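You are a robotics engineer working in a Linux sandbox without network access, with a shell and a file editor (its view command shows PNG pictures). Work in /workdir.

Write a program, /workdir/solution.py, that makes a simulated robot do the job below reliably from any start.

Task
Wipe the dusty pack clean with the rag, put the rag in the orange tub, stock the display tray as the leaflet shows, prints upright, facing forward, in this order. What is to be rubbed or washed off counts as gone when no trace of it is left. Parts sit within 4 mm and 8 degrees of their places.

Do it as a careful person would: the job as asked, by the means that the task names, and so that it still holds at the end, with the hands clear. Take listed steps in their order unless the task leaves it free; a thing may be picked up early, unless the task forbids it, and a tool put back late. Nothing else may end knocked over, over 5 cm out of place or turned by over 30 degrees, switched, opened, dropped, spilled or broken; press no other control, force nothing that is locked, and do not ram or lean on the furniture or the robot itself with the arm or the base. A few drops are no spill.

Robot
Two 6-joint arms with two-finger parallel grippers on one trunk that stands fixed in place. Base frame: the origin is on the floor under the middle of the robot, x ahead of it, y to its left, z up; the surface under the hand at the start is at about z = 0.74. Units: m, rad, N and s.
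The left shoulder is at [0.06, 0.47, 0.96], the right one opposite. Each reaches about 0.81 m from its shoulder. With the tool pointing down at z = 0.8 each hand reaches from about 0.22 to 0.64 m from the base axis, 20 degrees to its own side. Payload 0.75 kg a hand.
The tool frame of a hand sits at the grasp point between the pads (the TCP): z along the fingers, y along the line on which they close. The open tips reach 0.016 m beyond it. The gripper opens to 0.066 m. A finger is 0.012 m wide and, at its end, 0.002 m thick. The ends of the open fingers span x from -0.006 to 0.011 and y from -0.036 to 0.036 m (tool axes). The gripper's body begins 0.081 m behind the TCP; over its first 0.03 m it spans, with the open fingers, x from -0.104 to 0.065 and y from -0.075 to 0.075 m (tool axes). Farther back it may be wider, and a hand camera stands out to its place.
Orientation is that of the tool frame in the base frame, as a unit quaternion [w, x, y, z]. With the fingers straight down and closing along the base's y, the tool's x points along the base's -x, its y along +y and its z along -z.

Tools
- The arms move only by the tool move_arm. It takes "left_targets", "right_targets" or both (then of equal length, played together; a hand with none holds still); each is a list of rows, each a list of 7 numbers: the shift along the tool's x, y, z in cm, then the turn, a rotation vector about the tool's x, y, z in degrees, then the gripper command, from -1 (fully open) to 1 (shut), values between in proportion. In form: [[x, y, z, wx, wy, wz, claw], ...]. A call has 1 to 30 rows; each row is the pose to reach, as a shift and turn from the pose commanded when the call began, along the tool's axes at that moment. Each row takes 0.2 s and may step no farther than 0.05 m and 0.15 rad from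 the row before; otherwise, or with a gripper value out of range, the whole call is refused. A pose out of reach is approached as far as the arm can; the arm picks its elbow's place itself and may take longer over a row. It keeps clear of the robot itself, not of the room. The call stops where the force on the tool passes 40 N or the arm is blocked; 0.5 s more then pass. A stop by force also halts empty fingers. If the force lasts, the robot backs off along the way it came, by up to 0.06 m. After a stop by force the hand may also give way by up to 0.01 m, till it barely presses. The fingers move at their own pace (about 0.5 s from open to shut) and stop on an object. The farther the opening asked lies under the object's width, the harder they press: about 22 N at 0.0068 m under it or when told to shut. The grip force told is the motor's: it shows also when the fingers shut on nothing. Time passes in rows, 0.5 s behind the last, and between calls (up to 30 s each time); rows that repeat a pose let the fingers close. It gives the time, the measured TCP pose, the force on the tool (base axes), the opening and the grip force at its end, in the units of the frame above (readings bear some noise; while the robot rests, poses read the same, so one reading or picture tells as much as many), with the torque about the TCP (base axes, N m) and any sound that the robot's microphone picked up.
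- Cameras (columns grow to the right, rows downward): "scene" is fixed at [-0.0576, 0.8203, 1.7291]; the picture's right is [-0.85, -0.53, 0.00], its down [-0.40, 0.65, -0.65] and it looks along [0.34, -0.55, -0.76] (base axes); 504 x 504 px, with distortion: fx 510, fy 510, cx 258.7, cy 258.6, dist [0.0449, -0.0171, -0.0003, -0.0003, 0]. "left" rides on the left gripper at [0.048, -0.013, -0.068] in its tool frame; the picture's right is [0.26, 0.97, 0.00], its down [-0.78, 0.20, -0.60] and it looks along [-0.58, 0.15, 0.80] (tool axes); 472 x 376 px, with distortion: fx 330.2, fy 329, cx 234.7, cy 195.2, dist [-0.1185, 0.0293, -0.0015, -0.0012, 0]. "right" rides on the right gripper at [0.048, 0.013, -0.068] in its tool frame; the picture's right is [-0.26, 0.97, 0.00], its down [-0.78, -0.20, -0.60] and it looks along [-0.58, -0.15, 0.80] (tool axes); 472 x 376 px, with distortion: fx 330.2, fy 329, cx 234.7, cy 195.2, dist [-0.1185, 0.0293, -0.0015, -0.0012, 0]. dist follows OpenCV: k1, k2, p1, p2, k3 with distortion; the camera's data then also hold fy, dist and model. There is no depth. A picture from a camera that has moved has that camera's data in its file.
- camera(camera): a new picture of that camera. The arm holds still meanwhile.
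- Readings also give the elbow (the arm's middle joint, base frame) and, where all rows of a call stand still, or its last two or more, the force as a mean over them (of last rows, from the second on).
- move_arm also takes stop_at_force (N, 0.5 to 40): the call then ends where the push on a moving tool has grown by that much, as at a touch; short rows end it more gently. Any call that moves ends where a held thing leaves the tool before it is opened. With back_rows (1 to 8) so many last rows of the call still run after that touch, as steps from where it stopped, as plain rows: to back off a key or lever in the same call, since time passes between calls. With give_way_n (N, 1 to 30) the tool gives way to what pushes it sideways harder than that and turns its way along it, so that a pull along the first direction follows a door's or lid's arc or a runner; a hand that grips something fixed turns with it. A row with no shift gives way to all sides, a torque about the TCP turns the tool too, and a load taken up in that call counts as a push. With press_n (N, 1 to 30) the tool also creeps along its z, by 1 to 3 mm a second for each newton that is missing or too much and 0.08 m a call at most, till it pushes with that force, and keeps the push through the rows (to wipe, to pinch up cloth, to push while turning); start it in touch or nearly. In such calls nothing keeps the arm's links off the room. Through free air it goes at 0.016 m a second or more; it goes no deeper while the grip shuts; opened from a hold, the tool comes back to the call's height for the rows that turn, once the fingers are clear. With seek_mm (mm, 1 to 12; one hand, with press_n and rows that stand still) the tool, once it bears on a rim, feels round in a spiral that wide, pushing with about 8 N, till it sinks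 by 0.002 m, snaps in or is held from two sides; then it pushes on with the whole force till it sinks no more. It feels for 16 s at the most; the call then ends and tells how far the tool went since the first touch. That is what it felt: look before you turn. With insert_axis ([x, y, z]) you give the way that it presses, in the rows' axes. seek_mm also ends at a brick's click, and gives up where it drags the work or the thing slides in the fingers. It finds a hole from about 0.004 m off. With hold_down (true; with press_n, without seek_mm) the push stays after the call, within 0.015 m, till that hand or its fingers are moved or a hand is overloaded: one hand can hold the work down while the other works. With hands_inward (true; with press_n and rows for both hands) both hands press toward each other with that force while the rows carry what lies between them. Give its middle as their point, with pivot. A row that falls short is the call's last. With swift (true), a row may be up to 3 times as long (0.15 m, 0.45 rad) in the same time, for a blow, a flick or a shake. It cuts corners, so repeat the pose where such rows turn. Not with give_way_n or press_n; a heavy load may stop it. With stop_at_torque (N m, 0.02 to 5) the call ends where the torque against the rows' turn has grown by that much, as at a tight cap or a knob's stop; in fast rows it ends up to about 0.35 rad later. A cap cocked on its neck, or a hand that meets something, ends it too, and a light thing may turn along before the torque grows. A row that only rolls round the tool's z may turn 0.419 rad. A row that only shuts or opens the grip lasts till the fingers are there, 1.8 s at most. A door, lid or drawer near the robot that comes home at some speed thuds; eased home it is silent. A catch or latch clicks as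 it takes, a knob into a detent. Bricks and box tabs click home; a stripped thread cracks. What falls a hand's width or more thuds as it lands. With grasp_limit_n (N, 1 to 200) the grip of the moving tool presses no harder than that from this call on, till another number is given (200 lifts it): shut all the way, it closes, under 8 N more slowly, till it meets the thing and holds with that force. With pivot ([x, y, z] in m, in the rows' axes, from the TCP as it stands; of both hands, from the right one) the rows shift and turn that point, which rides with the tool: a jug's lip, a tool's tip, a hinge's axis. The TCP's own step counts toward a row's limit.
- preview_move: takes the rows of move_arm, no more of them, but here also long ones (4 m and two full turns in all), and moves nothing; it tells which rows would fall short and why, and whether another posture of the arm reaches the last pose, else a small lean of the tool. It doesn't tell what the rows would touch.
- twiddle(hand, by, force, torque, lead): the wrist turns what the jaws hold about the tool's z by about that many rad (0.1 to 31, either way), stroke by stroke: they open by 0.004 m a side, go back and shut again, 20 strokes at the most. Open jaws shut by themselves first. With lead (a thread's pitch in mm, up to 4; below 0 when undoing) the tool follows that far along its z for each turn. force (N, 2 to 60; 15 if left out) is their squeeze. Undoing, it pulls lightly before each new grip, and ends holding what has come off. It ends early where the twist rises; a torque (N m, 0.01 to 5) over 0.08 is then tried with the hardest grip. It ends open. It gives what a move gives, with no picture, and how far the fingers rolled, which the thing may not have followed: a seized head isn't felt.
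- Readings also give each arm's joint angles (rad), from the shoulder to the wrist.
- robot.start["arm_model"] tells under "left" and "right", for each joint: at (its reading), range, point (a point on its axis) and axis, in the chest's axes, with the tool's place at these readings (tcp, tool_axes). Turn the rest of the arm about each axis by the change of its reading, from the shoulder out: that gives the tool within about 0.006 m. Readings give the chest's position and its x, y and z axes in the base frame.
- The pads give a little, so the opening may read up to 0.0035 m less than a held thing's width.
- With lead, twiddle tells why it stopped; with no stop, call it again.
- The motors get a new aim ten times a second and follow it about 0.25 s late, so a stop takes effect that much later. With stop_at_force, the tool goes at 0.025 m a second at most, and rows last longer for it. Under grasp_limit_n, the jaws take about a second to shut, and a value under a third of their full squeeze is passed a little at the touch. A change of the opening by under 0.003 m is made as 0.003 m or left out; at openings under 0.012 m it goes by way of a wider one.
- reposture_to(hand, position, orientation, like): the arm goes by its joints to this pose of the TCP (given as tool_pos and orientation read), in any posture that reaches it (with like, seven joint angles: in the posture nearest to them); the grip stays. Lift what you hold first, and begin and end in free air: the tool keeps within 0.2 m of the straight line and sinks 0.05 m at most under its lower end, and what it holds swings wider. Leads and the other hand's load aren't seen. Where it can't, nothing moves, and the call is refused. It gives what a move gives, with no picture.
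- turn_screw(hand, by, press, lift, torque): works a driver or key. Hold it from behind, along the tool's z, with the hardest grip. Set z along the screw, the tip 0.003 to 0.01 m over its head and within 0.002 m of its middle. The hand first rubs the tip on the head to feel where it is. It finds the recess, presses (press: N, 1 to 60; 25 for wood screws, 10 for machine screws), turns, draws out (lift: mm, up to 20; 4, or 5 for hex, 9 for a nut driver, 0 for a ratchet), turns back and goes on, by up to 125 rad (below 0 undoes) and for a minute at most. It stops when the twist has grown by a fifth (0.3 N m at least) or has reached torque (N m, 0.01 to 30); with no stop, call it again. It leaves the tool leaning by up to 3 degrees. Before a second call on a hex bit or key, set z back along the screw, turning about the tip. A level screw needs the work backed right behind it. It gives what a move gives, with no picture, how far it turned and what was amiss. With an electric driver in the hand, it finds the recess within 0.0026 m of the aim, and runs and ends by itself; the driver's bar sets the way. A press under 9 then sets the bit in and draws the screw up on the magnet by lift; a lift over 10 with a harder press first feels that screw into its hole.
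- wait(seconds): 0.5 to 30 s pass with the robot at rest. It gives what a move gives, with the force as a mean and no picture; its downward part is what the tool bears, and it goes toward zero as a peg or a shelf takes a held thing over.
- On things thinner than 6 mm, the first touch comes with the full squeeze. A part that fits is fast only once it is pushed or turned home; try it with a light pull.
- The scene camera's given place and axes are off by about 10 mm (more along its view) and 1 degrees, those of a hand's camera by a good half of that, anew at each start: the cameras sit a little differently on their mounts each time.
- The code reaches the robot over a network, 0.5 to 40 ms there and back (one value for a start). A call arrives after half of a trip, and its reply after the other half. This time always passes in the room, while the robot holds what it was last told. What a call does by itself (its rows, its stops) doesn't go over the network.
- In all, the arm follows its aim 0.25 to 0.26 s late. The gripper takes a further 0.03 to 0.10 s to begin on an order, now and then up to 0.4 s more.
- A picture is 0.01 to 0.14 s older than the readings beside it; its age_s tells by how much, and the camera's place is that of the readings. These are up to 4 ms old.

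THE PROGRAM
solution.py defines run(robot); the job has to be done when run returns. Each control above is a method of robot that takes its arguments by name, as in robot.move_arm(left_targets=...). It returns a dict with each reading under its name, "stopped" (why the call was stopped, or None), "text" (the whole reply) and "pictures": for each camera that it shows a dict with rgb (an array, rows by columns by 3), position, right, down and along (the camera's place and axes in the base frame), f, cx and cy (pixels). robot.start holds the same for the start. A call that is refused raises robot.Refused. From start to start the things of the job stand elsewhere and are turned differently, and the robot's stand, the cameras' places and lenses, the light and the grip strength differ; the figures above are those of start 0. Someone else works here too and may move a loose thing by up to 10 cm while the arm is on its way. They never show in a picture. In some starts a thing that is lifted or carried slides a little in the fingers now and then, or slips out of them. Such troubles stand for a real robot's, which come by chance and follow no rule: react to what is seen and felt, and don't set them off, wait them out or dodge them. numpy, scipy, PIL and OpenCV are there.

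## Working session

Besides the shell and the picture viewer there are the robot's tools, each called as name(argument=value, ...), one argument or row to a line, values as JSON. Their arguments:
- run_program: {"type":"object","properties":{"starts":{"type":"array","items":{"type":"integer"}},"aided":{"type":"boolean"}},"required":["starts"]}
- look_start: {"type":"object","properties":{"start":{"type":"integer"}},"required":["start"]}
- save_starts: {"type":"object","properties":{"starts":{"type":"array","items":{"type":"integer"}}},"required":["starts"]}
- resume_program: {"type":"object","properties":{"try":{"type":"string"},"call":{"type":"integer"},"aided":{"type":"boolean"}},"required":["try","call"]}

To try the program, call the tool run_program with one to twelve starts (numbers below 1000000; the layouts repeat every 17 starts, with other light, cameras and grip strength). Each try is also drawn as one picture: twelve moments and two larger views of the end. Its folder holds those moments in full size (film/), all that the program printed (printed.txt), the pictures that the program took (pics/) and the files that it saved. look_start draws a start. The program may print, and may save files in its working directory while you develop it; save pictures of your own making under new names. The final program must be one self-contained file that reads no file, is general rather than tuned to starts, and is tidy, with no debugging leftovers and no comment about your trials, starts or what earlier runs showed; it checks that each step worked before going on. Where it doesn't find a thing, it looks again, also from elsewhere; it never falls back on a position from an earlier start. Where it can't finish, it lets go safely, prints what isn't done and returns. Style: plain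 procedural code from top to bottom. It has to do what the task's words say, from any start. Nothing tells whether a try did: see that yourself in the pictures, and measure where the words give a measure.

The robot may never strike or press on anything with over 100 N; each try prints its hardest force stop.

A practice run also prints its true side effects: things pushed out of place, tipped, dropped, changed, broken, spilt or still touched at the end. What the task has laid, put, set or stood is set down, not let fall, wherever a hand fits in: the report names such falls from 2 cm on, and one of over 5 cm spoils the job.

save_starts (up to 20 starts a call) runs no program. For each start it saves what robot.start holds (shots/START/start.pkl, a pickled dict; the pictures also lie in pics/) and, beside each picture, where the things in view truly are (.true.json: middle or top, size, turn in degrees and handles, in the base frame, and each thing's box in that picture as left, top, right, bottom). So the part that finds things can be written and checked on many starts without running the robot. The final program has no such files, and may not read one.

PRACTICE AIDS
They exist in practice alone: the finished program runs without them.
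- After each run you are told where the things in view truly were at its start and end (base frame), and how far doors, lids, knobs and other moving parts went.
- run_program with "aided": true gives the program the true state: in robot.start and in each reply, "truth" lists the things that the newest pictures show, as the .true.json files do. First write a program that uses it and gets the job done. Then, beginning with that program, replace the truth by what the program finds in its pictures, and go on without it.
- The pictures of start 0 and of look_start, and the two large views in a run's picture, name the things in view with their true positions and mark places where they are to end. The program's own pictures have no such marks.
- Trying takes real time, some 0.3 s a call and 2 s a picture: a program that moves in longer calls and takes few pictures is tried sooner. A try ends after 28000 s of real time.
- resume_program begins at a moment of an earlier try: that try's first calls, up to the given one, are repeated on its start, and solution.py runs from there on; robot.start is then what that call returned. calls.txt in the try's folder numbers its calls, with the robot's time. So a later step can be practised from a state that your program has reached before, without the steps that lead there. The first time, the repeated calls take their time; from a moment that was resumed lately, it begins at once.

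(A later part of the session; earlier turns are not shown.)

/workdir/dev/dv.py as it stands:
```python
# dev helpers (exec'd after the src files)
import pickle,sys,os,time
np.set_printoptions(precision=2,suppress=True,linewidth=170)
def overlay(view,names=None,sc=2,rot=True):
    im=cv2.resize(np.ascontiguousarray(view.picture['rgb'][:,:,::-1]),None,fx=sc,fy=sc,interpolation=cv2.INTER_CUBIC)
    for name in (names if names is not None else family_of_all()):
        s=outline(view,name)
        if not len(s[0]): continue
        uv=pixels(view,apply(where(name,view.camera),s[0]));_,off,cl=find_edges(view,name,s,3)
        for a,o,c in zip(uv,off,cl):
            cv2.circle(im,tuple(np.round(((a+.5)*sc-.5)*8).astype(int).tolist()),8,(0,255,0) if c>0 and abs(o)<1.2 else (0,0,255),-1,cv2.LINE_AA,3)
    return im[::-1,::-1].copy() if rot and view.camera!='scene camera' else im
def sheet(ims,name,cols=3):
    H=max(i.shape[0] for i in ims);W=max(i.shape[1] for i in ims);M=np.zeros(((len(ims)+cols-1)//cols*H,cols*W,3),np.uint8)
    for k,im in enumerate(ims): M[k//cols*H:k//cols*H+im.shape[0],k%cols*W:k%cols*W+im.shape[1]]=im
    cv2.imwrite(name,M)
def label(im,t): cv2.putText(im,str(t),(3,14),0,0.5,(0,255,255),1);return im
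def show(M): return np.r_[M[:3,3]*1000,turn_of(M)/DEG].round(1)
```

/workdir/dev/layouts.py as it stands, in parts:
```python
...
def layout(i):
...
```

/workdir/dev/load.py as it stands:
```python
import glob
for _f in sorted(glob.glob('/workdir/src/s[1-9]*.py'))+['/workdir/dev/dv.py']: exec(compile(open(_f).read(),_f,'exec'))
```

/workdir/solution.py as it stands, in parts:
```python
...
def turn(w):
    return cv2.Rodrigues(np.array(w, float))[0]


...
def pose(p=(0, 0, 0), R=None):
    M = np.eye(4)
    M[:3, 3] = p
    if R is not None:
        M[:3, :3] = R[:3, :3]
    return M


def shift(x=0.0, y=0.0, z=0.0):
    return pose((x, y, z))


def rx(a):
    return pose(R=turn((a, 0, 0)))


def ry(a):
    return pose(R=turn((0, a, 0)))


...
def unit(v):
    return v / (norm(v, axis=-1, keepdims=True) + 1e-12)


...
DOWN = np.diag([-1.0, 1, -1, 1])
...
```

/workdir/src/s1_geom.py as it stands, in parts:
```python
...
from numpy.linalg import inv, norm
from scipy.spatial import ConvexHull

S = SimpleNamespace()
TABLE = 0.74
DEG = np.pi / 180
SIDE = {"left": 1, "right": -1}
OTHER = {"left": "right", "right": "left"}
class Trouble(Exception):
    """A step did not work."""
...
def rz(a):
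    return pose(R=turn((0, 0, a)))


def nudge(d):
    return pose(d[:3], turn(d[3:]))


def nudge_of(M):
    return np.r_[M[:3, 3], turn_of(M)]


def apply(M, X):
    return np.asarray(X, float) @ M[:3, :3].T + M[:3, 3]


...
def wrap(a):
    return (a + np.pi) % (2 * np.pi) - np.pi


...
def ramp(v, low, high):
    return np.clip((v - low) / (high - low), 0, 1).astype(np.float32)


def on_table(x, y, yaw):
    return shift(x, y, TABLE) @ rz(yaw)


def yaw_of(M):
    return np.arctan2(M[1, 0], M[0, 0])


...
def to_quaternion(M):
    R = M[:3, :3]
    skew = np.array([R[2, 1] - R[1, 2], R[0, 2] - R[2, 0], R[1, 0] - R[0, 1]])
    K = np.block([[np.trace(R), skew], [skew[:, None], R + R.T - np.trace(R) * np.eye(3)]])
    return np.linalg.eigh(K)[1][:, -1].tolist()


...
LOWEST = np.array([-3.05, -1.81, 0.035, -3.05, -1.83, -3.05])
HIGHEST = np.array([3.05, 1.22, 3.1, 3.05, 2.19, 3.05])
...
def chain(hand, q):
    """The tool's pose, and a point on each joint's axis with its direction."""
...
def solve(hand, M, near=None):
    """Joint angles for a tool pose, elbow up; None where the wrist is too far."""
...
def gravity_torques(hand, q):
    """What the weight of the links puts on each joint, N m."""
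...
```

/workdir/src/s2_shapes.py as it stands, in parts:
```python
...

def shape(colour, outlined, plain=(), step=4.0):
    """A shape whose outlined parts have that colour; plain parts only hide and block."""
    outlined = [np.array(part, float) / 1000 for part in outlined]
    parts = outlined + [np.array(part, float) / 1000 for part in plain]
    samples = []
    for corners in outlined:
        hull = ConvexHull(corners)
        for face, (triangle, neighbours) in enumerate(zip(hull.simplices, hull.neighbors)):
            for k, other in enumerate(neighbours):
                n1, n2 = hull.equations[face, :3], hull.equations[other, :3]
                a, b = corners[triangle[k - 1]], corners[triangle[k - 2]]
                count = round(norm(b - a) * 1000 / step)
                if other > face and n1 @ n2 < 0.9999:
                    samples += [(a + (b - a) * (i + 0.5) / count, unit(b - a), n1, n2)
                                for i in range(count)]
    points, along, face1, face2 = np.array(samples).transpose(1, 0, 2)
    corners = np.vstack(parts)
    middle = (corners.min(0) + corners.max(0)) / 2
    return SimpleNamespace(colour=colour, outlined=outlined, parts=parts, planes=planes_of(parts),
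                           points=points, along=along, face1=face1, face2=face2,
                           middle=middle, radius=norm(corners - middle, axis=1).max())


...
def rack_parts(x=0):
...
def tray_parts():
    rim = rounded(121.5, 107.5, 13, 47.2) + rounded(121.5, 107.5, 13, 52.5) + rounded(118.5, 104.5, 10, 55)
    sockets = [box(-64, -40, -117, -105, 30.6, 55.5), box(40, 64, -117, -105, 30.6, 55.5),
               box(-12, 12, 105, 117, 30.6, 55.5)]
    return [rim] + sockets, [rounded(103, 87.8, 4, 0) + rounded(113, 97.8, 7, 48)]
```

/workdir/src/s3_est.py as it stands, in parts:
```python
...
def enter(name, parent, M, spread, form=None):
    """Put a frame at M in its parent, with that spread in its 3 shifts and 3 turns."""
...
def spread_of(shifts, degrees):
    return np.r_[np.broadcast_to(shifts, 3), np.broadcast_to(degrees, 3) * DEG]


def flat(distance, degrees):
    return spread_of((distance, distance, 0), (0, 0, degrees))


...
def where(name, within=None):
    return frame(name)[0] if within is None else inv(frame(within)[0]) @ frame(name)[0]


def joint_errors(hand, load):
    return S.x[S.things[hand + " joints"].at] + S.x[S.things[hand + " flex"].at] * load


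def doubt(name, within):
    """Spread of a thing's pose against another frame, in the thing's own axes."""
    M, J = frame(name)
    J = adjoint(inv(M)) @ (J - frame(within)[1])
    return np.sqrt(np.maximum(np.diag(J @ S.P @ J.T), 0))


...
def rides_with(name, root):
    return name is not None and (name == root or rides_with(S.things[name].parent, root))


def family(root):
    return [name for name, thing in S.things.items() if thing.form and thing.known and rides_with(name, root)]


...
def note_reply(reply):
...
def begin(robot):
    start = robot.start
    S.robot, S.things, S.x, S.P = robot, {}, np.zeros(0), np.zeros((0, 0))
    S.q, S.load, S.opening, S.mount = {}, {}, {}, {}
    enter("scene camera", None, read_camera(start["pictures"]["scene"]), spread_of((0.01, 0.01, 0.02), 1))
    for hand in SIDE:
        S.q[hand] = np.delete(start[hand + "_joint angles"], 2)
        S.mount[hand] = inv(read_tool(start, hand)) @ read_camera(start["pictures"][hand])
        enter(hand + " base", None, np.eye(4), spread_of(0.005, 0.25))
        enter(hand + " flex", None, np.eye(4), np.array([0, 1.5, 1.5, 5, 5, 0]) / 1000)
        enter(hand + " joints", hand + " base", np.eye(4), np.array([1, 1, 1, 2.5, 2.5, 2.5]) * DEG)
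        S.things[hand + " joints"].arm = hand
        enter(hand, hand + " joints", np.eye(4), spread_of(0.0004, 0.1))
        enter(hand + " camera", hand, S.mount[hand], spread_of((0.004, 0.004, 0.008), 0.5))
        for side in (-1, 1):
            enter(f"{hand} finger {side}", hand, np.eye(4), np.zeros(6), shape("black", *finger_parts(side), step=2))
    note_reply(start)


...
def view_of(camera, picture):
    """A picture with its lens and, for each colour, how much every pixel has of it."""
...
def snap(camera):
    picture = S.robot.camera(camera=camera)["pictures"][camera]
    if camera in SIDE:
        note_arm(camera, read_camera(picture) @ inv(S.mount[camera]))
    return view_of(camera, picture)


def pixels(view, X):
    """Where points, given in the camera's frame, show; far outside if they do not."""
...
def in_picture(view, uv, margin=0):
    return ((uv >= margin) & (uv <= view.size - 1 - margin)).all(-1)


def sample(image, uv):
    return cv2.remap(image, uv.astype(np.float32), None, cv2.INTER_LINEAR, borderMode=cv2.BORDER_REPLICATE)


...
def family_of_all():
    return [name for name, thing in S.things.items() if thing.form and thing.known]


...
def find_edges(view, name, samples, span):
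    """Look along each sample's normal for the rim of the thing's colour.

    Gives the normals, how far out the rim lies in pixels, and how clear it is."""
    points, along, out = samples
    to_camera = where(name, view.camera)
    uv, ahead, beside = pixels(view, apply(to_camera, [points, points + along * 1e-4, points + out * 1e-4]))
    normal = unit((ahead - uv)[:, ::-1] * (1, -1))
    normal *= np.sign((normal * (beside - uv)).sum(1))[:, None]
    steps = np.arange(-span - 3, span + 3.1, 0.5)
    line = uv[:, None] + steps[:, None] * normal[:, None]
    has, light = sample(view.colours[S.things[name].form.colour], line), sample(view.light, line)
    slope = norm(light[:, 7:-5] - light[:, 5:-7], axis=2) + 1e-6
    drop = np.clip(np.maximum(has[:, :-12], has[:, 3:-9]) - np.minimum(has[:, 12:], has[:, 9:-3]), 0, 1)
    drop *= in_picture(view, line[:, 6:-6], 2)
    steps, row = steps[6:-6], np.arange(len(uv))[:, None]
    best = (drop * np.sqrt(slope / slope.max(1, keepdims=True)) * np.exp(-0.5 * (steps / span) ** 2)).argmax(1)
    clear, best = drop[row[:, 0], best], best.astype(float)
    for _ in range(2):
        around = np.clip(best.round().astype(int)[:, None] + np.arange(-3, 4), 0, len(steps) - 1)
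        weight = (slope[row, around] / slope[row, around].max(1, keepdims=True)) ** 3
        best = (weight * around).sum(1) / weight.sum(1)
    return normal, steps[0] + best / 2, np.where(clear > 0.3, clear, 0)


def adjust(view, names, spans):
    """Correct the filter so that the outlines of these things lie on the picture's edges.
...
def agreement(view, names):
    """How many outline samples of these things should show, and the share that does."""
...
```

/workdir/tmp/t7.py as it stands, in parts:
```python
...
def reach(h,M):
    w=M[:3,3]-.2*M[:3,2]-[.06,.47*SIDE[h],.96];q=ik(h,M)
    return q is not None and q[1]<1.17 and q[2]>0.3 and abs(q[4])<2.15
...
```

View /workdir/tmp/a.png

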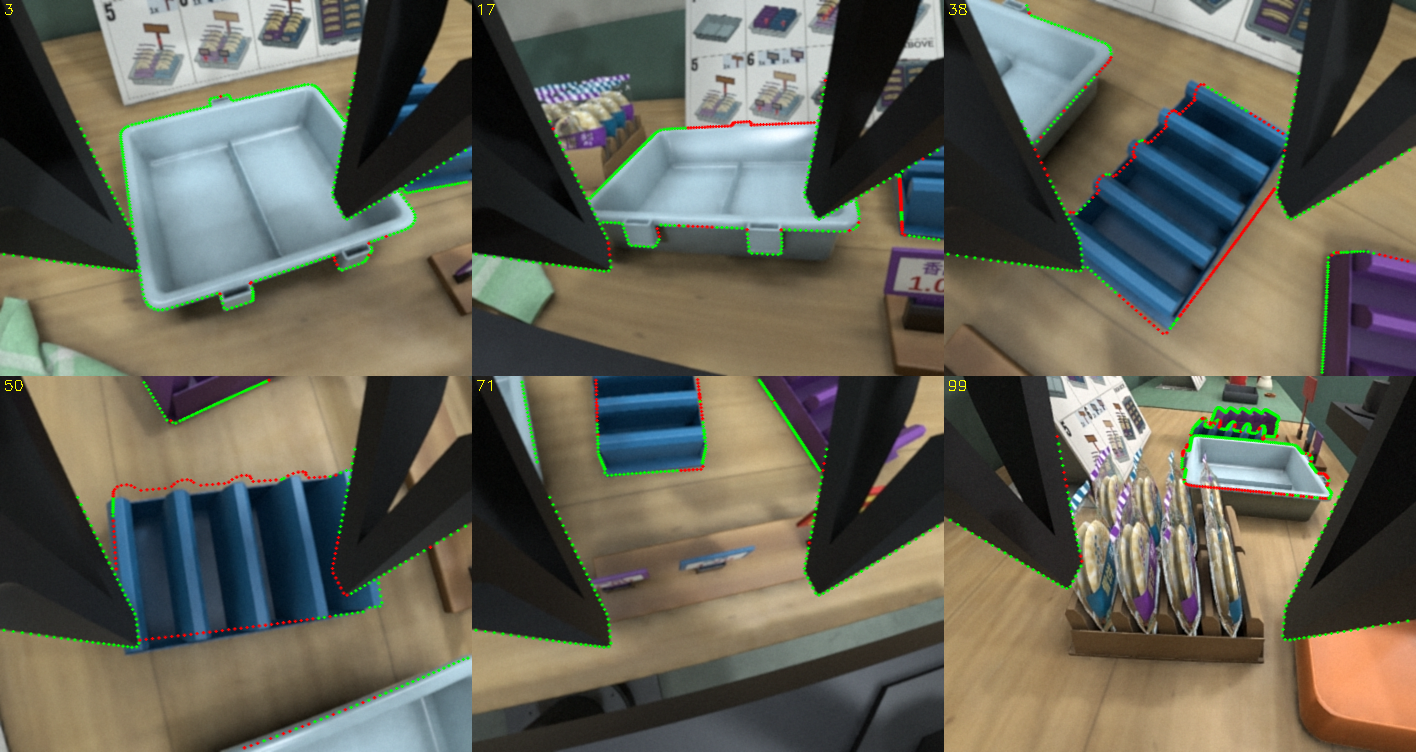

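```bash
cd /workdir/src && python - <<'E'
s=open('s3_est.py').read()
s=s.replace("np.array([1, 1, 1, 2.5, 2.5, 2.5]) * DEG","np.array([1, 1, 1, 3, 3, 3]) * DEG")
s=s.replace("""    drop *= in_picture(view, line[:, 6:-6], 2)
""","""    if span <= 3:
        contrast = slope / (norm(light[:, 6:-6], axis=2) + 0.03)
        drop = np.maximum(drop, 0.5 * has[:, 2:-10] * ramp(contrast, 0.05, 0.12))
    drop *= in_picture(view, line[:, 6:-6], 2)
""")
s+='''
def remember():
    return S.x.copy(), S.P.copy(), {name: dict(vars(thing)) for name, thing in S.things.items()}


def restore(memory):
    S.x, S.P = memory[0].copy(), memory[1].copy()
    for name, fields in memory[2].items():
        vars(S.things[name]).update(fields)


def spans_for(view, name):
    """Search widths in pixels, from what is in doubt down to the finest."""
    spread = doubt(name, view.camera)
    far = max(norm(where(name, view.camera)[:3, 3]), 0.08)
    widest = 2.5 * (spread[:3].max() + 0.08 * spread[3:].max()) * view.picture["f"] / far
    return [span for span in (40, 40, 28, 20, 14, 10, 10, 7, 5, 5) if span < widest + 3] + [3, 3, 3]


def lock_on(view, name, members, least, spans=None):
    """Fit the members' outlines, and keep the result only if the picture bears it out."""
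    memory = remember()
    surprise = adjust(view, members, spans or spans_for(view, name))
    count, share = agreement(view, members)
    if count >= least and share >= 0.72 and surprise < 30 + 3 * len(members):
        return count * share
    restore(memory)
    return 0


def search(view, name, members, reach, yaws, cell):
    """The best places and yaws of a standing thing, by the colours of its members' silhouettes."""
    root, C = where(name), where(view.camera)
    eye, steps, found = C[:3, 3], np.round(np.broadcast_to(reach, 2) / cell).astype(int), []
    upright = on_table(*root[:2, 3], 0)
    layers = []
    for member in members:
        form, inside = S.things[member].form, where(member, name)
        corners = [apply(inside, part) for part in form.sought]
        height = TABLE + np.vstack(corners)[:, 2].mean()
        half = int((1.15 * norm(np.vstack(corners)[:, :2], axis=1).max() + 0.04) / cell)
        gx, gy = np.meshgrid(*(np.arange(-n - half, n + half + 1) * cell for n in steps), indexing="ij")
        X = np.stack([gx + root[0, 3], gy + root[1, 3], np.full(gx.shape, height)], -1)
        uv = pixels(view, apply(inv(C), X))
        has = sample(view.colours[form.sought_colour], uv) * in_picture(view, uv)
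        lacks = (1 - has) * (1 - sample(view.robot, uv)) * in_picture(view, uv)
        layers.append((corners, height, half, has.astype(np.float32), (has - form.strict * lacks).astype(np.float32)))
    for yaw in yaws:
        score = 0
        for corners, height, half, has, evidence in layers:
            mask = np.zeros((2 * half + 1, 2 * half + 1), np.uint8)
            for part in corners:
                rays = apply(upright @ rz(yaw), part) - eye
                spots = (eye + rays * (height - eye[2]) / np.minimum(rays[:, 2:], -0.02) - root[:3, 3]) / cell + half
                cv2.fillConvexPoly(mask, cv2.convexHull((spots[:, 1::-1] * 16).astype(np.int32)), 1, shift=4)
            ring = cv2.dilate(mask, np.ones((7, 7), np.uint8)) - cv2.dilate(mask, np.ones((3, 3), np.uint8))
            score += (cv2.matchTemplate(evidence, mask.astype(np.float32), cv2.TM_CCORR)
                      - cv2.matchTemplate(has, ring.astype(np.float32), cv2.TM_CCORR)) / max(mask.sum(), 1)
        spot = np.unravel_index(score.argmax(), score.shape)
        found.append((score.max() / len(layers), *(root[:2, 3] + (np.array(spot) - steps) * cell), yaw))
    return sorted(found, reverse=True)

'''
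open('s3_est.py','w').write(s)
s=open('s2_shapes.py').read()
s=s.replace("def shape(colour, outlined, plain=(), step=4.0):","def shape(colour, outlined, plain=(), step=4.0, strict=1.0):")
s=s.replace("middle=middle, radius=norm(corners - middle, axis=1).max())","middle=middle, radius=norm(corners - middle, axis=1).max(),\n                           sought=outlined, sought_colour=colour, strict=strict)")
open('s2_shapes.py','w').write(s)
E
cat > s4_motion.py <<'E'

# ---------------------------------------------------------------- room for the arms

def skin(x0, x1, y0, y1, z0, z1, gap=14):
    """Points on a box given in mm."""
    axes = [np.linspace(a, b, int(np.ceil((b - a) / gap)) + 1) for a, b in ((x0, x1), (y0, y1), (z0, z1))]
    grid = np.stack(np.meshgrid(*axes), -1).reshape(-1, 3)
    return grid[((grid == (x0, y0, z0)) | (grid == (x1, y1, z1))).any(1)] / 1000


BODY = {hand: np.vstack([skin(-30, 30, -56, 56, -112, -81), skin(-104, -56, -22, 22, -125, -81),
                         skin(30, 65, -13 * side - 18, -13 * side + 18, -105, -66),
                         skin(-32, 32, -32, 32, -190, -112, 20)]) for hand, side in SIDE.items()}
FINGER = np.array([(x, y, z) for z in (16, 8, 0, -10, -22, -36, -50, -66, -80) for t in [min(16 - z, 80) / 46]
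                   for x in (-1.5 - 16 * t, 3.5 - 3 * t, 8.6 + 9.3 * t) for y in (4.3 * t, 1.6 + 20 * t)]) / 1000


def true_tool(hand, q):
    M = chain(hand, q + joint_errors(hand, gravity_torques(hand, q)))[0]
    return where(hand + " base") @ M @ nudge(S.x[S.things[hand].at])


def angles_for(hand, M, near=None):
    """Motor angles that truly bring the tool to M, or None."""
    q = solve(hand, inv(where(hand + " base")) @ M @ inv(nudge(S.x[S.things[hand].at])), near)
    if q is not None:
        q = q - joint_errors(hand, gravity_torques(hand, q))
        if (q > LOWEST + 0.04).all() and (q < HIGHEST - 0.02).all() and q[2] > 0.42 and q[4] > 0.12:
            return q
    return None


def hand_points(hand, opening, load=True):
    """Points, in the tool's frame, on the hand and on what it holds."""
    points = [BODY[hand]] + [(FINGER + (0, opening / 2, 0)) * (1, side, 1) for side in (-1, 1)]
    for name in family(hand) if load else []:
        if "finger" not in name:
            points.append(apply(where(name, hand), S.things[name].form.skin))
    return np.vstack(points)


def obstacles(hand, skip=()):
    """What stands in this hand's way: the things it does not hold, and the other arm."""
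    things = [(inv(where(name)), S.things[name].form) for name in family_of_all()
              if name not in skip and not rides_with(name, hand) and "finger" not in name]
    other = OTHER[hand]
    joints = chain(other, S.q[other])[1]
    arm = apply(where(other), hand_points(other, S.opening[other], False))
    return things, arm, joints[[2, 4]]


def clearance(hand, q, points, around):
    """The least distance of the hand and forearm from the table and the obstacles."""
    things, arm, forearm = around
    joints = chain(hand, q)[1]
    X = np.vstack([apply(true_tool(hand, q), points), np.linspace(joints[2], joints[4], 11)])
    thick = np.r_[np.zeros(len(points)), np.full(11, 0.04)]
    least = (X[:, 2] - thick).min() - TABLE
    for into, form in things:
        local = apply(into, X)
        near = norm(local - form.middle, axis=1) - thick < form.radius + min(least, 0.04)
        if near.any():
            gaps = (form.planes[..., :3] @ local[near].T + form.planes[..., 3:]).max(1).min(0)
            least = min(least, (gaps - thick[near]).min())
    if norm(X.mean(0) - arm.mean(0)) < 0.5:
        Y = np.vstack([arm, np.linspace(*forearm, 11)])
        gaps = cdist(X, Y) - thick[:, None] - np.r_[np.zeros(len(arm)), np.full(11, 0.04)]
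        least = min(least, gaps.min() - 0.003)
    return least


# ---------------------------------------------------------------- moving

SAG = np.array([0, 2.7, 3, 14, 11, 0]) / 1000
FRICTION = np.array([5, 3, 2.5, 2.3, 1.8, 5]) / 1000
LOADED_FRICTION = np.array([0, 1.2, 1.3, 0, 0, 0]) / 1000


def aim_for(hand, q):
    """The angles to command so that the soft joints come to rest at q."""
    load = gravity_torques(hand, q)
    return q - SAG * load + S.heading[hand] * (FRICTION + LOADED_FRICTION * abs(load)) + S.trim[hand]


def take_control(hand):
    """Command the pose the hand is in, so that the command is known."""
    S.goal[hand], S.heading[hand], S.trim[hand] = S.q[hand].copy(), np.zeros(6), np.zeros(6)
    aim = aim_for(hand, S.q[hand])
    S.aim[hand] = chain(hand, aim)[0]
    note_reply(S.robot.reposture_to(hand=hand, position=S.aim[hand][:3, 3].tolist(),
                                    orientation=to_quaternion(S.aim[hand]), like=np.insert(aim, 2, 0).tolist()))


def send(hand, aims, grips=None):
    """Play tool poses as rows, cut to the size and number that a call takes."""
    rows, last = [], S.aim[hand]
    for aim, opening in zip(aims, grips or [S.grip[hand]] * len(aims)):
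        d = nudge_of(inv(last) @ aim)
        count = int(max(norm(d[:3]) / 0.048, norm(d[3:]) / 0.14)) + 1
        rows += [(last @ nudge(d * (k + 1) / count), opening) for k in range(count)]
        last = aim
    while rows:
        targets = []
        while rows and len(targets) < 30:
            d = nudge_of(inv(S.aim[hand]) @ rows[0][0])
            if norm(d[3:]) > 2.8:
                break
            last, S.grip[hand] = rows.pop(0)
            targets.append([*(d[:3] * 100).tolist(), *(d[3:] / DEG).tolist(), 1 - S.grip[hand] / 0.033])
        reply = S.robot.move_arm(**{hand + "_targets": targets})
        S.aim[hand] = last
        note_reply(reply)
        if reply["stopped"]:
            take_control(hand)
            raise Trouble(f"the {hand} arm stopped: {reply['stopped']}")


def follow(hand, path, opening=None):
    """Run through motor angles, one set a row."""
    aims = []
    for q in path:
        step = q - S.goal[hand]
        S.heading[hand] = np.clip(S.heading[hand] + step / 0.0015, -1, 1)
        S.trim[hand] *= np.exp(-abs(step).sum() / 0.3)
        S.goal[hand] = q
        aims.append(chain(hand, aim_for(hand, q))[0])
    send(hand, aims, None if opening is None else [opening] * len(aims))


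def set_grip(hand, opening):
    send(hand, [S.aim[hand]] * 2, [opening] * 2)


def line(hand, goal, speed, start=None):
    """Motor angles along a straight line of the tool, or None where it leaves the reach."""
    q = S.goal[hand] if start is None else start
    A = true_tool(hand, q)
    d = nudge_of(inv(A) @ goal)
    count = int(max(norm(d[:3]), 0.25 * norm(d[3:])) / (0.2 * speed)) + 1
    path = [q]
    for k in range(count):
        q = angles_for(hand, A @ nudge(d * (k + 1) / count), q)
        if q is None or abs(q - path[-1]).max() > 0.5:
            return None
        path.append(q)
    return path[1:]


def glide(hand, goals, speed=0.06, opening=None):
    """Move the tool in straight lines through true poses."""
    path = [S.goal[hand]]
    for goal in goals:
        part = line(hand, goal, speed, path[-1])
        if part is None:
            raise Trouble(f"the {hand} arm cannot reach that far")
        path += part
    follow(hand, path[1:], opening)


def settle(hand, goal, point=(0, 0, 0), within=0.0012, tries=4):
    """Correct the joints until a point that rides with the tool is where the goal puts it."""
    for k in range(tries + 1):
        miss = norm(apply(where(hand), point) - apply(goal, point))
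        q = angles_for(hand, goal, S.goal[hand])
        if miss < within or k == tries or q is None:
            return miss
        error = q - S.q[hand]
        reverse = (error * S.heading[hand] < 0) & (abs(error) > 0.002)
        S.heading[hand] = np.where(reverse, np.sign(error), S.heading[hand])
        S.trim[hand] += np.clip(np.where(reverse, 0.3, 0.7) * (S.goal[hand] - S.q[hand]), -0.015, 0.015)
        S.goal[hand] = q
        send(hand, [chain(hand, aim_for(hand, q))[0]])


def swing(corners):
    """Motor angles along straight lines in joint space, gentle at the ends of each."""
    path = []
    for a, b in zip(corners, corners[1:]):
        count = int(max(abs(b - a)[:3].max() / 0.055, abs(b - a)[3:].sum() / 0.12)) + 1
        path += [a + (b - a) * (k + 1) / count for k in range(count)]
    return path


def route(hand, q, opening=None, margin=0.02, start=None):
    """A clear way to these motor angles, over the things if need be; None if there is none."""
    start = S.goal[hand] if start is None else start
    points = hand_points(hand, max(S.opening[hand], opening or 0))
    around = obstacles(hand)
    ends = [clearance(hand, end, points, around) - 0.002 for end in (start, q)]
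    up, fold = np.array([0, -1, 0, 0, 1, 0]), np.array([0, -1, 0.8, 0, 0.2, 0])
    for rise in [up * 0, up * 0.1, up * 0.2, fold * 0.3, up * 0.35, fold * 0.3 + up * 0.2, up * 0.5, fold * 0.6 + up * 0.3]:
        lifted = [np.clip(end + rise, LOWEST + 0.1, HIGHEST - 0.05) for end in (start, q)]
        path = swing([start, *lifted, q] if rise.any() else [start, q])
        for k, step in enumerate(path):
            need = min(margin, ends[0] + 0.04 * abs(step - start).max(), ends[1] + 0.04 * abs(step - q).max())
            if clearance(hand, step, points, around) < need:
                break
        else:
            return path
    return None


def travel(hand, M, opening=None):
    q = angles_for(hand, M)
    path = None if q is None else route(hand, q, opening)
    if path is None:
        raise Trouble(f"no clear way for the {hand} arm")
    follow(hand, path, opening)

E
sed -i 's/^from scipy.spatial import ConvexHull/from scipy.spatial import ConvexHull\nfrom scipy.spatial.distance import cdist/' s1_geom.py
python - <<'E'
s=open('/workdir/src/s2_shapes.py').read()
s=s.replace("sought=outlined, sought_colour=colour, strict=strict)","sought=outlined, sought_colour=colour, strict=strict,\n                           skin=np.vstack([corners, points[::3]]))")
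open('/workdir/src/s2_shapes.py','w').write(s)
s=open('/workdir/src/s3_est.py').read()
s=s.replace("    S.q, S.load, S.opening, S.mount = {}, {}, {}, {}\n","    S.q, S.load, S.opening, S.mount = {}, {}, {}, {}\n    S.goal, S.aim, S.heading, S.trim, S.grip = {}, {}, {}, {}, dict.fromkeys(SIDE, 0.066)\n")
open('/workdir/src/s3_est.py','w').write(s)
E
cd /workdir
cat > tmp/u5.py <<'E'
exec(open('/workdir/dev/load.py').read())
sys.path.insert(0,'dev');from layouts import layout
ims=[]
for i in range(17):
    st=pickle.load(open(f'shots/{i}/start.pkl','rb'));begin(SimpleNamespace(start=st));v=view_of('scene',st['pictures']['scene']);Y=layout(i);out=[]
    for n,tn,sh in(('tray','display tray',shape('grey',*tray_parts())),('blue rack','blue rack',shape('blue',rack_parts())),('purple rack','purple rack',shape('purple',rack_parts()))):
        t=time.time();enter(n,None,on_table(.5,-.2,0),flat(.01,5),sh)
        f=search(v,n,[n],(.3,.55),np.arange(0,360,10)*DEG,.005)[0];enter(n,None,on_table(*f[1:]),flat(.008,5))
        r=lock_on(v,n,[n],40);M=where(n);c,a=agreement(v,[n])
        out.append(f'{n[:4]} {f[0]:.2f} {r:.0f} {c} {a:.2f} {(M[:2,3]-Y[tn][:2])*1000} {wrap(yaw_of(M)-Y[tn][2]*DEG)/DEG:.0f} {time.time()-t:.1f}s')
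    print(i,' | '.join(out));ims.append(overlay(v,sc=1))
sheet(ims[:12],'tmp/a.png',4)
E
python tmp/u5.py
```

```text
0 tray 0.64 207 240 0.86 [  0.91 -14.63] 1 0.1s | blue 0.55 0 129 0.26 [  5. -17.] -175 0.1s | purp 0.26 107 136 0.79 [  3.18 -21.31] 0 0.1s
1 tray 0.85 219 239 0.92 [13.59  3.35] -1 0.1s | blue 0.59 223 227 0.98 [ 9.91 -3.31] -1 0.1s | purp 0.56 212 213 1.00 [ 7.55 -5.88] -0 0.1s
2 tray 0.77 0 229 0.48 [-14. -14.] -2 0.1s | blue 0.63 187 228 0.82 [-10.02 -16.34] 179 0.1s | purp 0.58 216 227 0.95 [-16.71  -9.38] -1 0.1s
3 tray 0.77 187 210 0.89 [ -1.25 -12.75] 1 0.1s | blue 0.34 0 101 0.41 [ -3. -22.] -174 0.1s | purp 0.76 185 231 0.80 [  9.16 -11.69] 2 0.1s
4 tray 0.91 217 234 0.93 [  9.53 -24.98] -1 0.1s | blue 0.61 0 139 0.37 [  9. -40.] 178 0.1s | purp 0.33 0 179 0.47 [ 11. -34.] -2 0.1s
5 tray 0.78 217 256 0.85 [-11.3 -13.7] -2 0.1s | blue 0.72 0 218 0.61 [-14. -18.] 178 0.1s | purp 0.89 203 224 0.91 [-25.61 -18.82] 178 0.1s
6 tray 0.51 0 202 0.35 [17. 35.] -179 0.1s | blue 0.36 0 91 0.29 [26. 29.] 165 0.1s | purp 0.47 113 143 0.79 [20.71 44.9 ] 0 0.1s
7 tray 0.94 224 243 0.92 [-16.07  20.98] 1 0.1s | blue 0.63 170 223 0.76 [-5.99 16.  ] -179 0.1s | purp 0.69 209 219 0.95 [-9.1  16.48] 1 0.1s
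8 tray 0.86 206 239 0.86 [-47.75 -17.98] -1 0.1s | blue 0.77 0 141 0.57 [-45. -19.] 177 0.1s | purp 0.84 110 111 0.99 [-54.69 -21.47] -2 0.1s
9 tray 0.73 185 252 0.73 [-35.38  -6.16] -1 0.1s | blue 0.45 215 236 0.91 [-39.92  -7.15] -0 0.1s | purp 0.86 123 135 0.91 [-41.93 -10.34] 0 0.1s
10 tray 0.87 231 243 0.95 [16.72 -7.25] 0 0.1s | blue 0.60 152 195 0.78 [18.63 -5.83] -179 0.1s | purp 0.17 0 211 0.41 [20. -8.] 0 0.1s
11 tray 0.45 0 241 0.30 [240. 162.] -120 0.1s | blue 0.29 0 238 0.08 [ 6. 63.] 122 0.2s | purp 0.67 173 209 0.83 [-18.7   27.95] -0 0.1s
12 tray 0.42 0 169 0.19 [ -4. -34.] 176 0.1s | blue 0.26 0 96 0.19 [ 19. -43.] 171 0.2s | purp 0.32 0 98 0.31 [ 15. -49.] 5 0.1s
13 tray 0.78 184 226 0.81 [-11.73 -13.48] 1 0.1s | blue 0.33 0 112 0.36 [ -5. -30.] -165 0.1s | purp 0.21 0 221 0.13 [-11. -22.] 2 0.1s
14 tray 0.83 183 241 0.76 [-6.99 12.65] 0 0.1s | blue 0.68 0 221 0.24 [1. 8.] -173 0.1s | purp 0.79 221 225 0.98 [-1.94  6.21] 0 0.1s
15 tray 0.46 0 231 0.47 [15. -0.] 1 0.1s | blue 0.47 95 125 0.76 [23.09  4.82] -180 0.1s | purp 0.77 184 190 0.97 [16.1   4.26] 2 0.1s
16 tray 0.89 216 239 0.90 [13.29 10.82] -1 0.1s | blue 0.68 0 224 0.32 [13.  4.] 176 0.1s | purp 0.85 214 216 0.99 [ 5.71 -2.21] -1 0.1s
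```

```bash
cd /workdir/src && cat >> s4_motion.py <<'E'

def slant(azimuth, dip):
    """The direction with that bearing, that many degrees below the level."""
    return np.array([np.cos(azimuth) * np.cos(dip * DEG), np.sin(azimuth) * np.cos(dip * DEG), -np.sin(dip * DEG)])


def strain(q):
    """How awkward a posture is."""
    return (4 * max(0.9 - q[2], 0) + 2 * max(0.5 - q[4], 0) + 2 * max(q[4] - 1.9, 0)
            + max(abs(q[3]) - 1.0, 0) + 2 * max(abs(q[5]) - 2.4, 0))


def aim_camera(hand, target, distance, direction, opening=0.066):
    """Bring the hand's camera to see the target along that direction, clear of the fingers."""
    C = where(hand + " camera", hand)
    sight = C[:3, :3] @ unit(np.array([0, -0.2 if opening > 0.05 else -0.33, 1]))
    axis = np.cross(sight, direction)
    level = turn(unit(axis) * np.arctan2(norm(axis), sight @ direction))
    choices = []
    for roll in np.arange(0, 360, 15) * DEG:
        R = turn(direction * roll) @ level
        q = angles_for(hand, pose(target - distance * direction - R @ C[:3, 3], R))
        if q is not None:
            choices.append((strain(q) + 0.25 * abs(q - S.goal[hand]).sum() + 2 * R[2, 2], tuple(q)))
    points, around = hand_points(hand, opening), obstacles(hand)
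    for _, q in sorted(choices)[:8]:
        if clearance(hand, np.array(q), points, around) > 0.025:
            path = route(hand, np.array(q), opening)
            if path:
                follow(hand, path + path[-1:], opening if opening > 0.05 else None)
                return True
    return False

E
cat >> s3_est.py <<'E'

def fingers(hand):
    return [f"{hand} finger {side}" for side in (-1, 1)]

E
cat >> ../dev/dv.py <<'E'
LOG=[]
def keep(view,tag=''):
    LOG.append(dict(tag=tag,camera=view.camera,picture=view.picture,q={h:S.q[h].copy() for h in SIDE},opening=dict(S.opening),mem=remember(),reply=S.reply));return view
def dump(): 
    for e in LOG:
        for f in e['mem'][2].values(): f['form']=None
    pickle.dump((S.robot.start,LOG),open('log.pkl','wb'))
def recall(e):
    S.q={h:e['q'][h].copy() for h in SIDE};S.load={h:gravity_torques(h,S.q[h]) for h in SIDE};S.opening=dict(e['opening']);S.x,S.P=e['mem'][0].copy(),e['mem'][1].copy()
    old=S.things;S.things={k:SimpleNamespace(**{**f,'form':old[k].form if k in old else None}) for k,f in e['mem'][2].items()}
    return view_of(e['camera'].split()[0],e['picture'])
TRUE={}
def truths(r):
    for t in r.get('truth',[]): TRUE[t['name']]=t
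    return r.get('truth',[])
def tpose(name): t=TRUE[name];return on_table(*t.get('centre',t.get('top'))[:2],t['yaw']*DEG)
def state(h): return f"t={S.reply['t']:.0f} op={S.opening[h]*1000:.1f} g={S.reply[h+'_grip_force']} F={S.reply[h+'_force']}"
E
cat > ../mk.sh <<'E'
#!/bin/bash
# mk.sh [extra files]: build solution.py from src + extras
cd /workdir; cat src/s[1-9]*.py "$@" > solution.py
E
chmod +x ../mk.sh; cat > ../tmp/e5.py <<'E'
def packs_truth():
    r=S.robot.camera(camera='scene');return [(t['name'][4:7],t['centre'],t['yaw'],t['tilt']) for t in truths(r) if 'pack' in t['name']]
def run(robot):
  try:
    begin(robot);truths(robot.start)
    for h in SIDE:
        v=view_of(h,robot.start['pictures'][h]);adjust(v,fingers(h),[40,40,30,20,14,10,6,4,3,3]);print(agreement(v,fingers(h)));take_control(h)
    enter('tray',None,tpose('display tray'),flat(.0005,.3),shape('grey',*tray_parts()))
    enter('blue rack',None,tpose('blue rack'),flat(.001,.5),shape('blue',rack_parts()))
    enter('purple rack',None,tpose('purple rack'),flat(.001,.5),shape('purple',rack_parts()))
    enter('carton',None,tpose('dusty pack')@shift(-.05,.0444),flat(.001,.5),shape('brown',[box(-98,98,-85,100,0,128)]))
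    enter('sign',None,tpose('red sign'),flat(.001,.5),shape('red',[box(-220,65,-5,5,0,165)]))
    enter('leaflet',None,on_table(.63,-.1,-90*DEG),flat(.001,.5),shape('white',[box(-220,220,0,5,0,5)+box(-220,220,90,95,300,305)]))
    def see(h,names,tag=''):
        v=snap(h);print(tag,[ (n,round(lock_on(v,n,[n],40)),agreement(v,[n])[0]) for n in names],state(h));keep(v,tag)
    c=where('tray')[:3,3]+(0,0,.05)
    for az,dip,d in((0,70,.3),(60,55,.3),(120,65,.25),(30,45,.3)):
        if aim_camera('right',c,d,slant(az*DEG,dip)): see('right',['tray','blue rack'],'cal')
    if aim_camera('right',where('purple rack')[:3,3],.3,slant(0,65)): see('right',['purple rack','blue rack'],'cal')
    for az,dip,d in((-70,55,.32),(-30,60,.3),(-100,45,.3),(-50,40,.3)):
        if aim_camera('left',c,d,slant(az*DEG,dip)): see('left',['tray'],'cal')
    P=where('carton')@shift(-.05,-.0444,.064)@rx(-15*DEG)
    G=P@shift(0,0,.062)@ry(-20*DEG)@rz(np.pi)@DOWN@rz(np.pi)
    G=P@shift(0,0,.062)@ry(-15*DEG)@DOWN
    print('grasp',show(G),angles_for('left',G))
    travel('left',P@shift(z=.05)@inv(P)@G,.024);keep(snap('left'),'above')
    glide('left',[G]);print('settle',settle('left',G),state('left'));keep(snap('left'),'at')
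    set_grip('left',0);print(state('left'));keep(snap('left'),'shut');print(packs_truth())
    glide('left',[P@shift(z=.075)@inv(P)@G]);print(state('left'));keep(snap('left'),'lifted');print(packs_truth())
    enter('pack','left',inv(G)@P,spread_of(.002,2),shape('blue',[box(-43,43,-10,10,-62,62)]))
    for yaw,tilt,views in((-90,0,[(0,30),(0,10)]),(-30,0,[(60,10),(60,40),(100,20),(20,20)]),(-210,0,[(60,10),(60,40)]),(-120,0,[(60,10),(90,30)])):
        H=shift(.36,.1,.95)@rz(yaw*DEG)
        try: travel('left',H@inv(P)@G)
        except Trouble as e: print(yaw,e);continue
        keep(snap('left'),'held')
        for az,dip in views:
            if aim_camera('right',H[:3,3]+(0,0,.02),.22,slant(az*DEG,dip)): keep(snap('right'),f'pack {yaw} {az} {dip}');print('ok',yaw,az,dip)
        if aim_camera('right',where('left')[:3,3]+(0,0,.07),.35,slant(60*DEG,15)): keep(snap('right'),f'hand {yaw}')
    print(packs_truth(),show(where('pack')))
  finally: dump()
E
../mk.sh dev/dv.py tmp/e5.py
```

```text
(no output)
```

run_program(
  starts=[1],
  aided=true,
)

```text
start 1: the program ran to its end; ended at 130 s after 68 calls; force stops 0; side effects: ct salted broken; ct salted is still touched; picture: runs/008_start1/film.png
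truly, at the start (base frame, m): rag middle [0.282, 0.112, 0.752], its own corners [[0.368, 0.166, 0.747], [0.309, 0.109, 0.743], [0.225, 0.022, 0.743], [0.238, 0.169, 0.743]], 50% lying open; dusty pack middle [0.472, 0.136, 0.804], turned -82.0 degrees; tub top [0.303, 0.267, 0.744], turned -93.0 degrees; display tray middle [0.422, -0.094, 0.767], turned -86.0 degrees; purple rack middle [0.423, -0.511, 0.767], turned 107.0 degrees; new sweet cracker pack middle [0.493, 0.24, 0.804], turned -82.0 degrees; new sweet cracker pack middle [0.528, 0.245, 0.804], turned -82.0 degrees; new sweet cracker pack middle [0.578, 0.151, 0.804], turned -82.0 degrees; purple price ticket middle [0.276, -0.261, 0.785], turned -90.0 degrees; blue rack middle [0.466, -0.318, 0.767], turned 86.0 degrees; new salted cracker pack middle [0.457, 0.235, 0.804], turned -82.0 degrees; new salted cracker pack middle [0.507, 0.141, 0.804], turned -82.0 degrees; new salted cracker pack middle [0.543, 0.146, 0.804], turned -82.0 degrees; new salted cracker pack middle [0.564, 0.25, 0.804], turned -82.0 degrees; blue price ticket middle [0.276, -0.341, 0.785], turned -90.0 degrees; red sign middle [0.279, -0.451, 0.83], turned -90.0 degrees
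truly, at the end (base frame, m): rag middle [0.282, 0.112, 0.752], its own corners [[0.368, 0.166, 0.747], [0.309, 0.109, 0.743], [0.225, 0.022, 0.743], [0.238, 0.169, 0.743]], 50% lying open; dusty pack middle [0.472, 0.136, 0.804], turned -82.0 degrees; tub top [0.303, 0.267, 0.744], turned -93.0 degrees; display tray middle [0.422, -0.094, 0.767], turned -86.0 degrees; purple rack middle [0.423, -0.511, 0.767], turned 107.0 degrees; new sweet cracker pack middle [0.493, 0.24, 0.804], turned -82.0 degrees; new sweet cracker pack middle [0.529, 0.245, 0.804], turned -82.0 degrees; new sweet cracker pack middle [0.579, 0.151, 0.804], turned -82.0 degrees; purple price ticket middle [0.276, -0.261, 0.785], turned -90.0 degrees; blue rack middle [0.466, -0.318, 0.767], turned 86.0 degrees; new salted cracker pack middle [0.36, 0.103, 0.95], turned -120.0 degrees; new salted cracker pack middle [0.507, 0.141, 0.804], turned -82.0 degrees; new salted cracker pack middle [0.543, 0.146, 0.804], turned -82.0 degrees; new salted cracker pack middle [0.564, 0.25, 0.804], turned -82.0 degrees; blue price ticket middle [0.276, -0.341, 0.785], turned -90.0 degrees; red sign middle [0.279, -0.451, 0.83], turned -90.0 degrees
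(93, np.float64(0.978494623655914))
(96, np.float64(0.9791666666666666))
cal [('tray', 134, 140), ('blue rack', 0, 60)] t=3 op=66.0 g=0.0 F=[-3.0, -3.3, -1.7]
cal [('tray', 164, 167), ('blue rack', 0, 29)] t=7 op=66.0 g=0.0 F=[2.7, 1.8, 1.1]
cal [('tray', 150, 153), ('blue rack', 0, 0)] t=11 op=66.0 g=0.1 F=[-3.4, -1.7, -0.5]
cal [('tray', 171, 177), ('blue rack', 0, 78)] t=16 op=66.0 g=0.0 F=[1.7, 1.9, -0.1]
cal [('purple rack', 161, 163), ('blue rack', 65, 73)] t=21 op=66.0 g=0.0 F=[2.1, -0.3, -0.5]
cal [('tray', 152, 165)] t=25 op=66.0 g=0.0 F=[-1.8, 1.5, -0.4]
cal [('tray', 144, 150)] t=29 op=66.0 g=0.1 F=[0.8, 0.0, 1.2]
cal [('tray', 158, 171)] t=34 op=66.0 g=0.1 F=[0.5, -1.6, 0.0]
cal [('tray', 158, 177)] t=39 op=66.0 g=0.0 F=[1.7, -3.1, 0.3]
grasp [474.  237.3 863.9 112.8 134.5 -32.6] [ 0.35  0.6   1.4   0.41  1.28 -1.09]
settle 0.0007689860835961382 t=46 op=24.5 g=0.1 F=[0.3, 1.0, 1.5]
t=47 op=10.3 g=32.5 F=[0.1, 0.5, 0.8]
[('y p', [0.472, 0.136, 0.804], -82.0, 75), ('swe', [0.493, 0.24, 0.804], -82.0, 75), ('swe', [0.529, 0.245, 0.804], -82.0, 75), ('swe', [0.579, 0.151, 0.804], -82.0, 75), ('sal', [0.457, 0.235, 0.804], -82.0, 73), ('sal', [0.507, 0.141, 0.804], -82.0, 75), ('sal', [0.543, 0.146, 0.804], -82.0, 75), ('sal', [0.564, 0.25, 0.804], -82.0, 75)]
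t=49 op=10.3 g=31.9 F=[0.6, -0.5, -1.3]
[('y p', [0.472, 0.136, 0.804], -82.0, 75), ('swe', [0.493, 0.24, 0.804], -82.0, 75), ('swe', [0.529, 0.245, 0.804], -82.0, 75), ('swe', [0.579, 0.151, 0.804], -82.0, 75), ('sal', [0.477, 0.24, 0.873], -81.0, 74), ('sal', [0.507, 0.141, 0.804], -82.0, 75), ('sal', [0.543, 0.146, 0.804], -82.0, 75), ('sal', [0.564, 0.25, 0.804], -82.0, 75)]
ok -90 0 30
ok -90 0 10
ok -30 60 10
ok -30 100 20
ok -30 20 20
ok -210 60 10
ok -120 60 10
ok -120 90 30
[('y p', [0.472, 0.136, 0.804], -82.0, 75), ('swe', [0.493, 0.24, 0.804], -82.0, 75), ('swe', [0.529, 0.245, 0.804], -82.0, 75), ('swe', [0.579, 0.151, 0.804], -82.0, 75), ('sal', [0.36, 0.103, 0.95], -120.0, 89), ('sal', [0.507, 0.141, 0.804], -82.0, 75), ('sal', [0.543, 0.146, 0.804], -82.0, 75), ('sal', [0.564, 0.25, 0.804], -82.0, 75)] [ 360.3  101.3  949.7   -0.2   -0.2 -119.9]
```

```bash
cd /workdir; cat > tmp/sh.py <<'E'
exec(open('/workdir/dev/load.py').read())
run,cols,sc=sys.argv[1],int(sys.argv[2]),float(sys.argv[3]);st,L=pickle.load(open(f'runs/{run}/log.pkl','rb'))
sel=eval(sys.argv[4]) if len(sys.argv)>4 else range(len(L));ims=[]
for i in sel:
    e=L[i];im=np.ascontiguousarray(e['picture']['rgb'][:,:,::-1]);im=im if 'scene' in e['camera'] else im[::-1,::-1].copy()
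    ims.append(label(cv2.resize(im,None,fx=sc,fy=sc,interpolation=cv2.INTER_CUBIC),f"{i} {e['camera'][0]} {e['tag']}"))
sheet(ims,'tmp/a.png',cols);print(len(L))
E
python tmp/sh.py 008_start1 4 1 "range(9,len(L))"
```

```text
29
```

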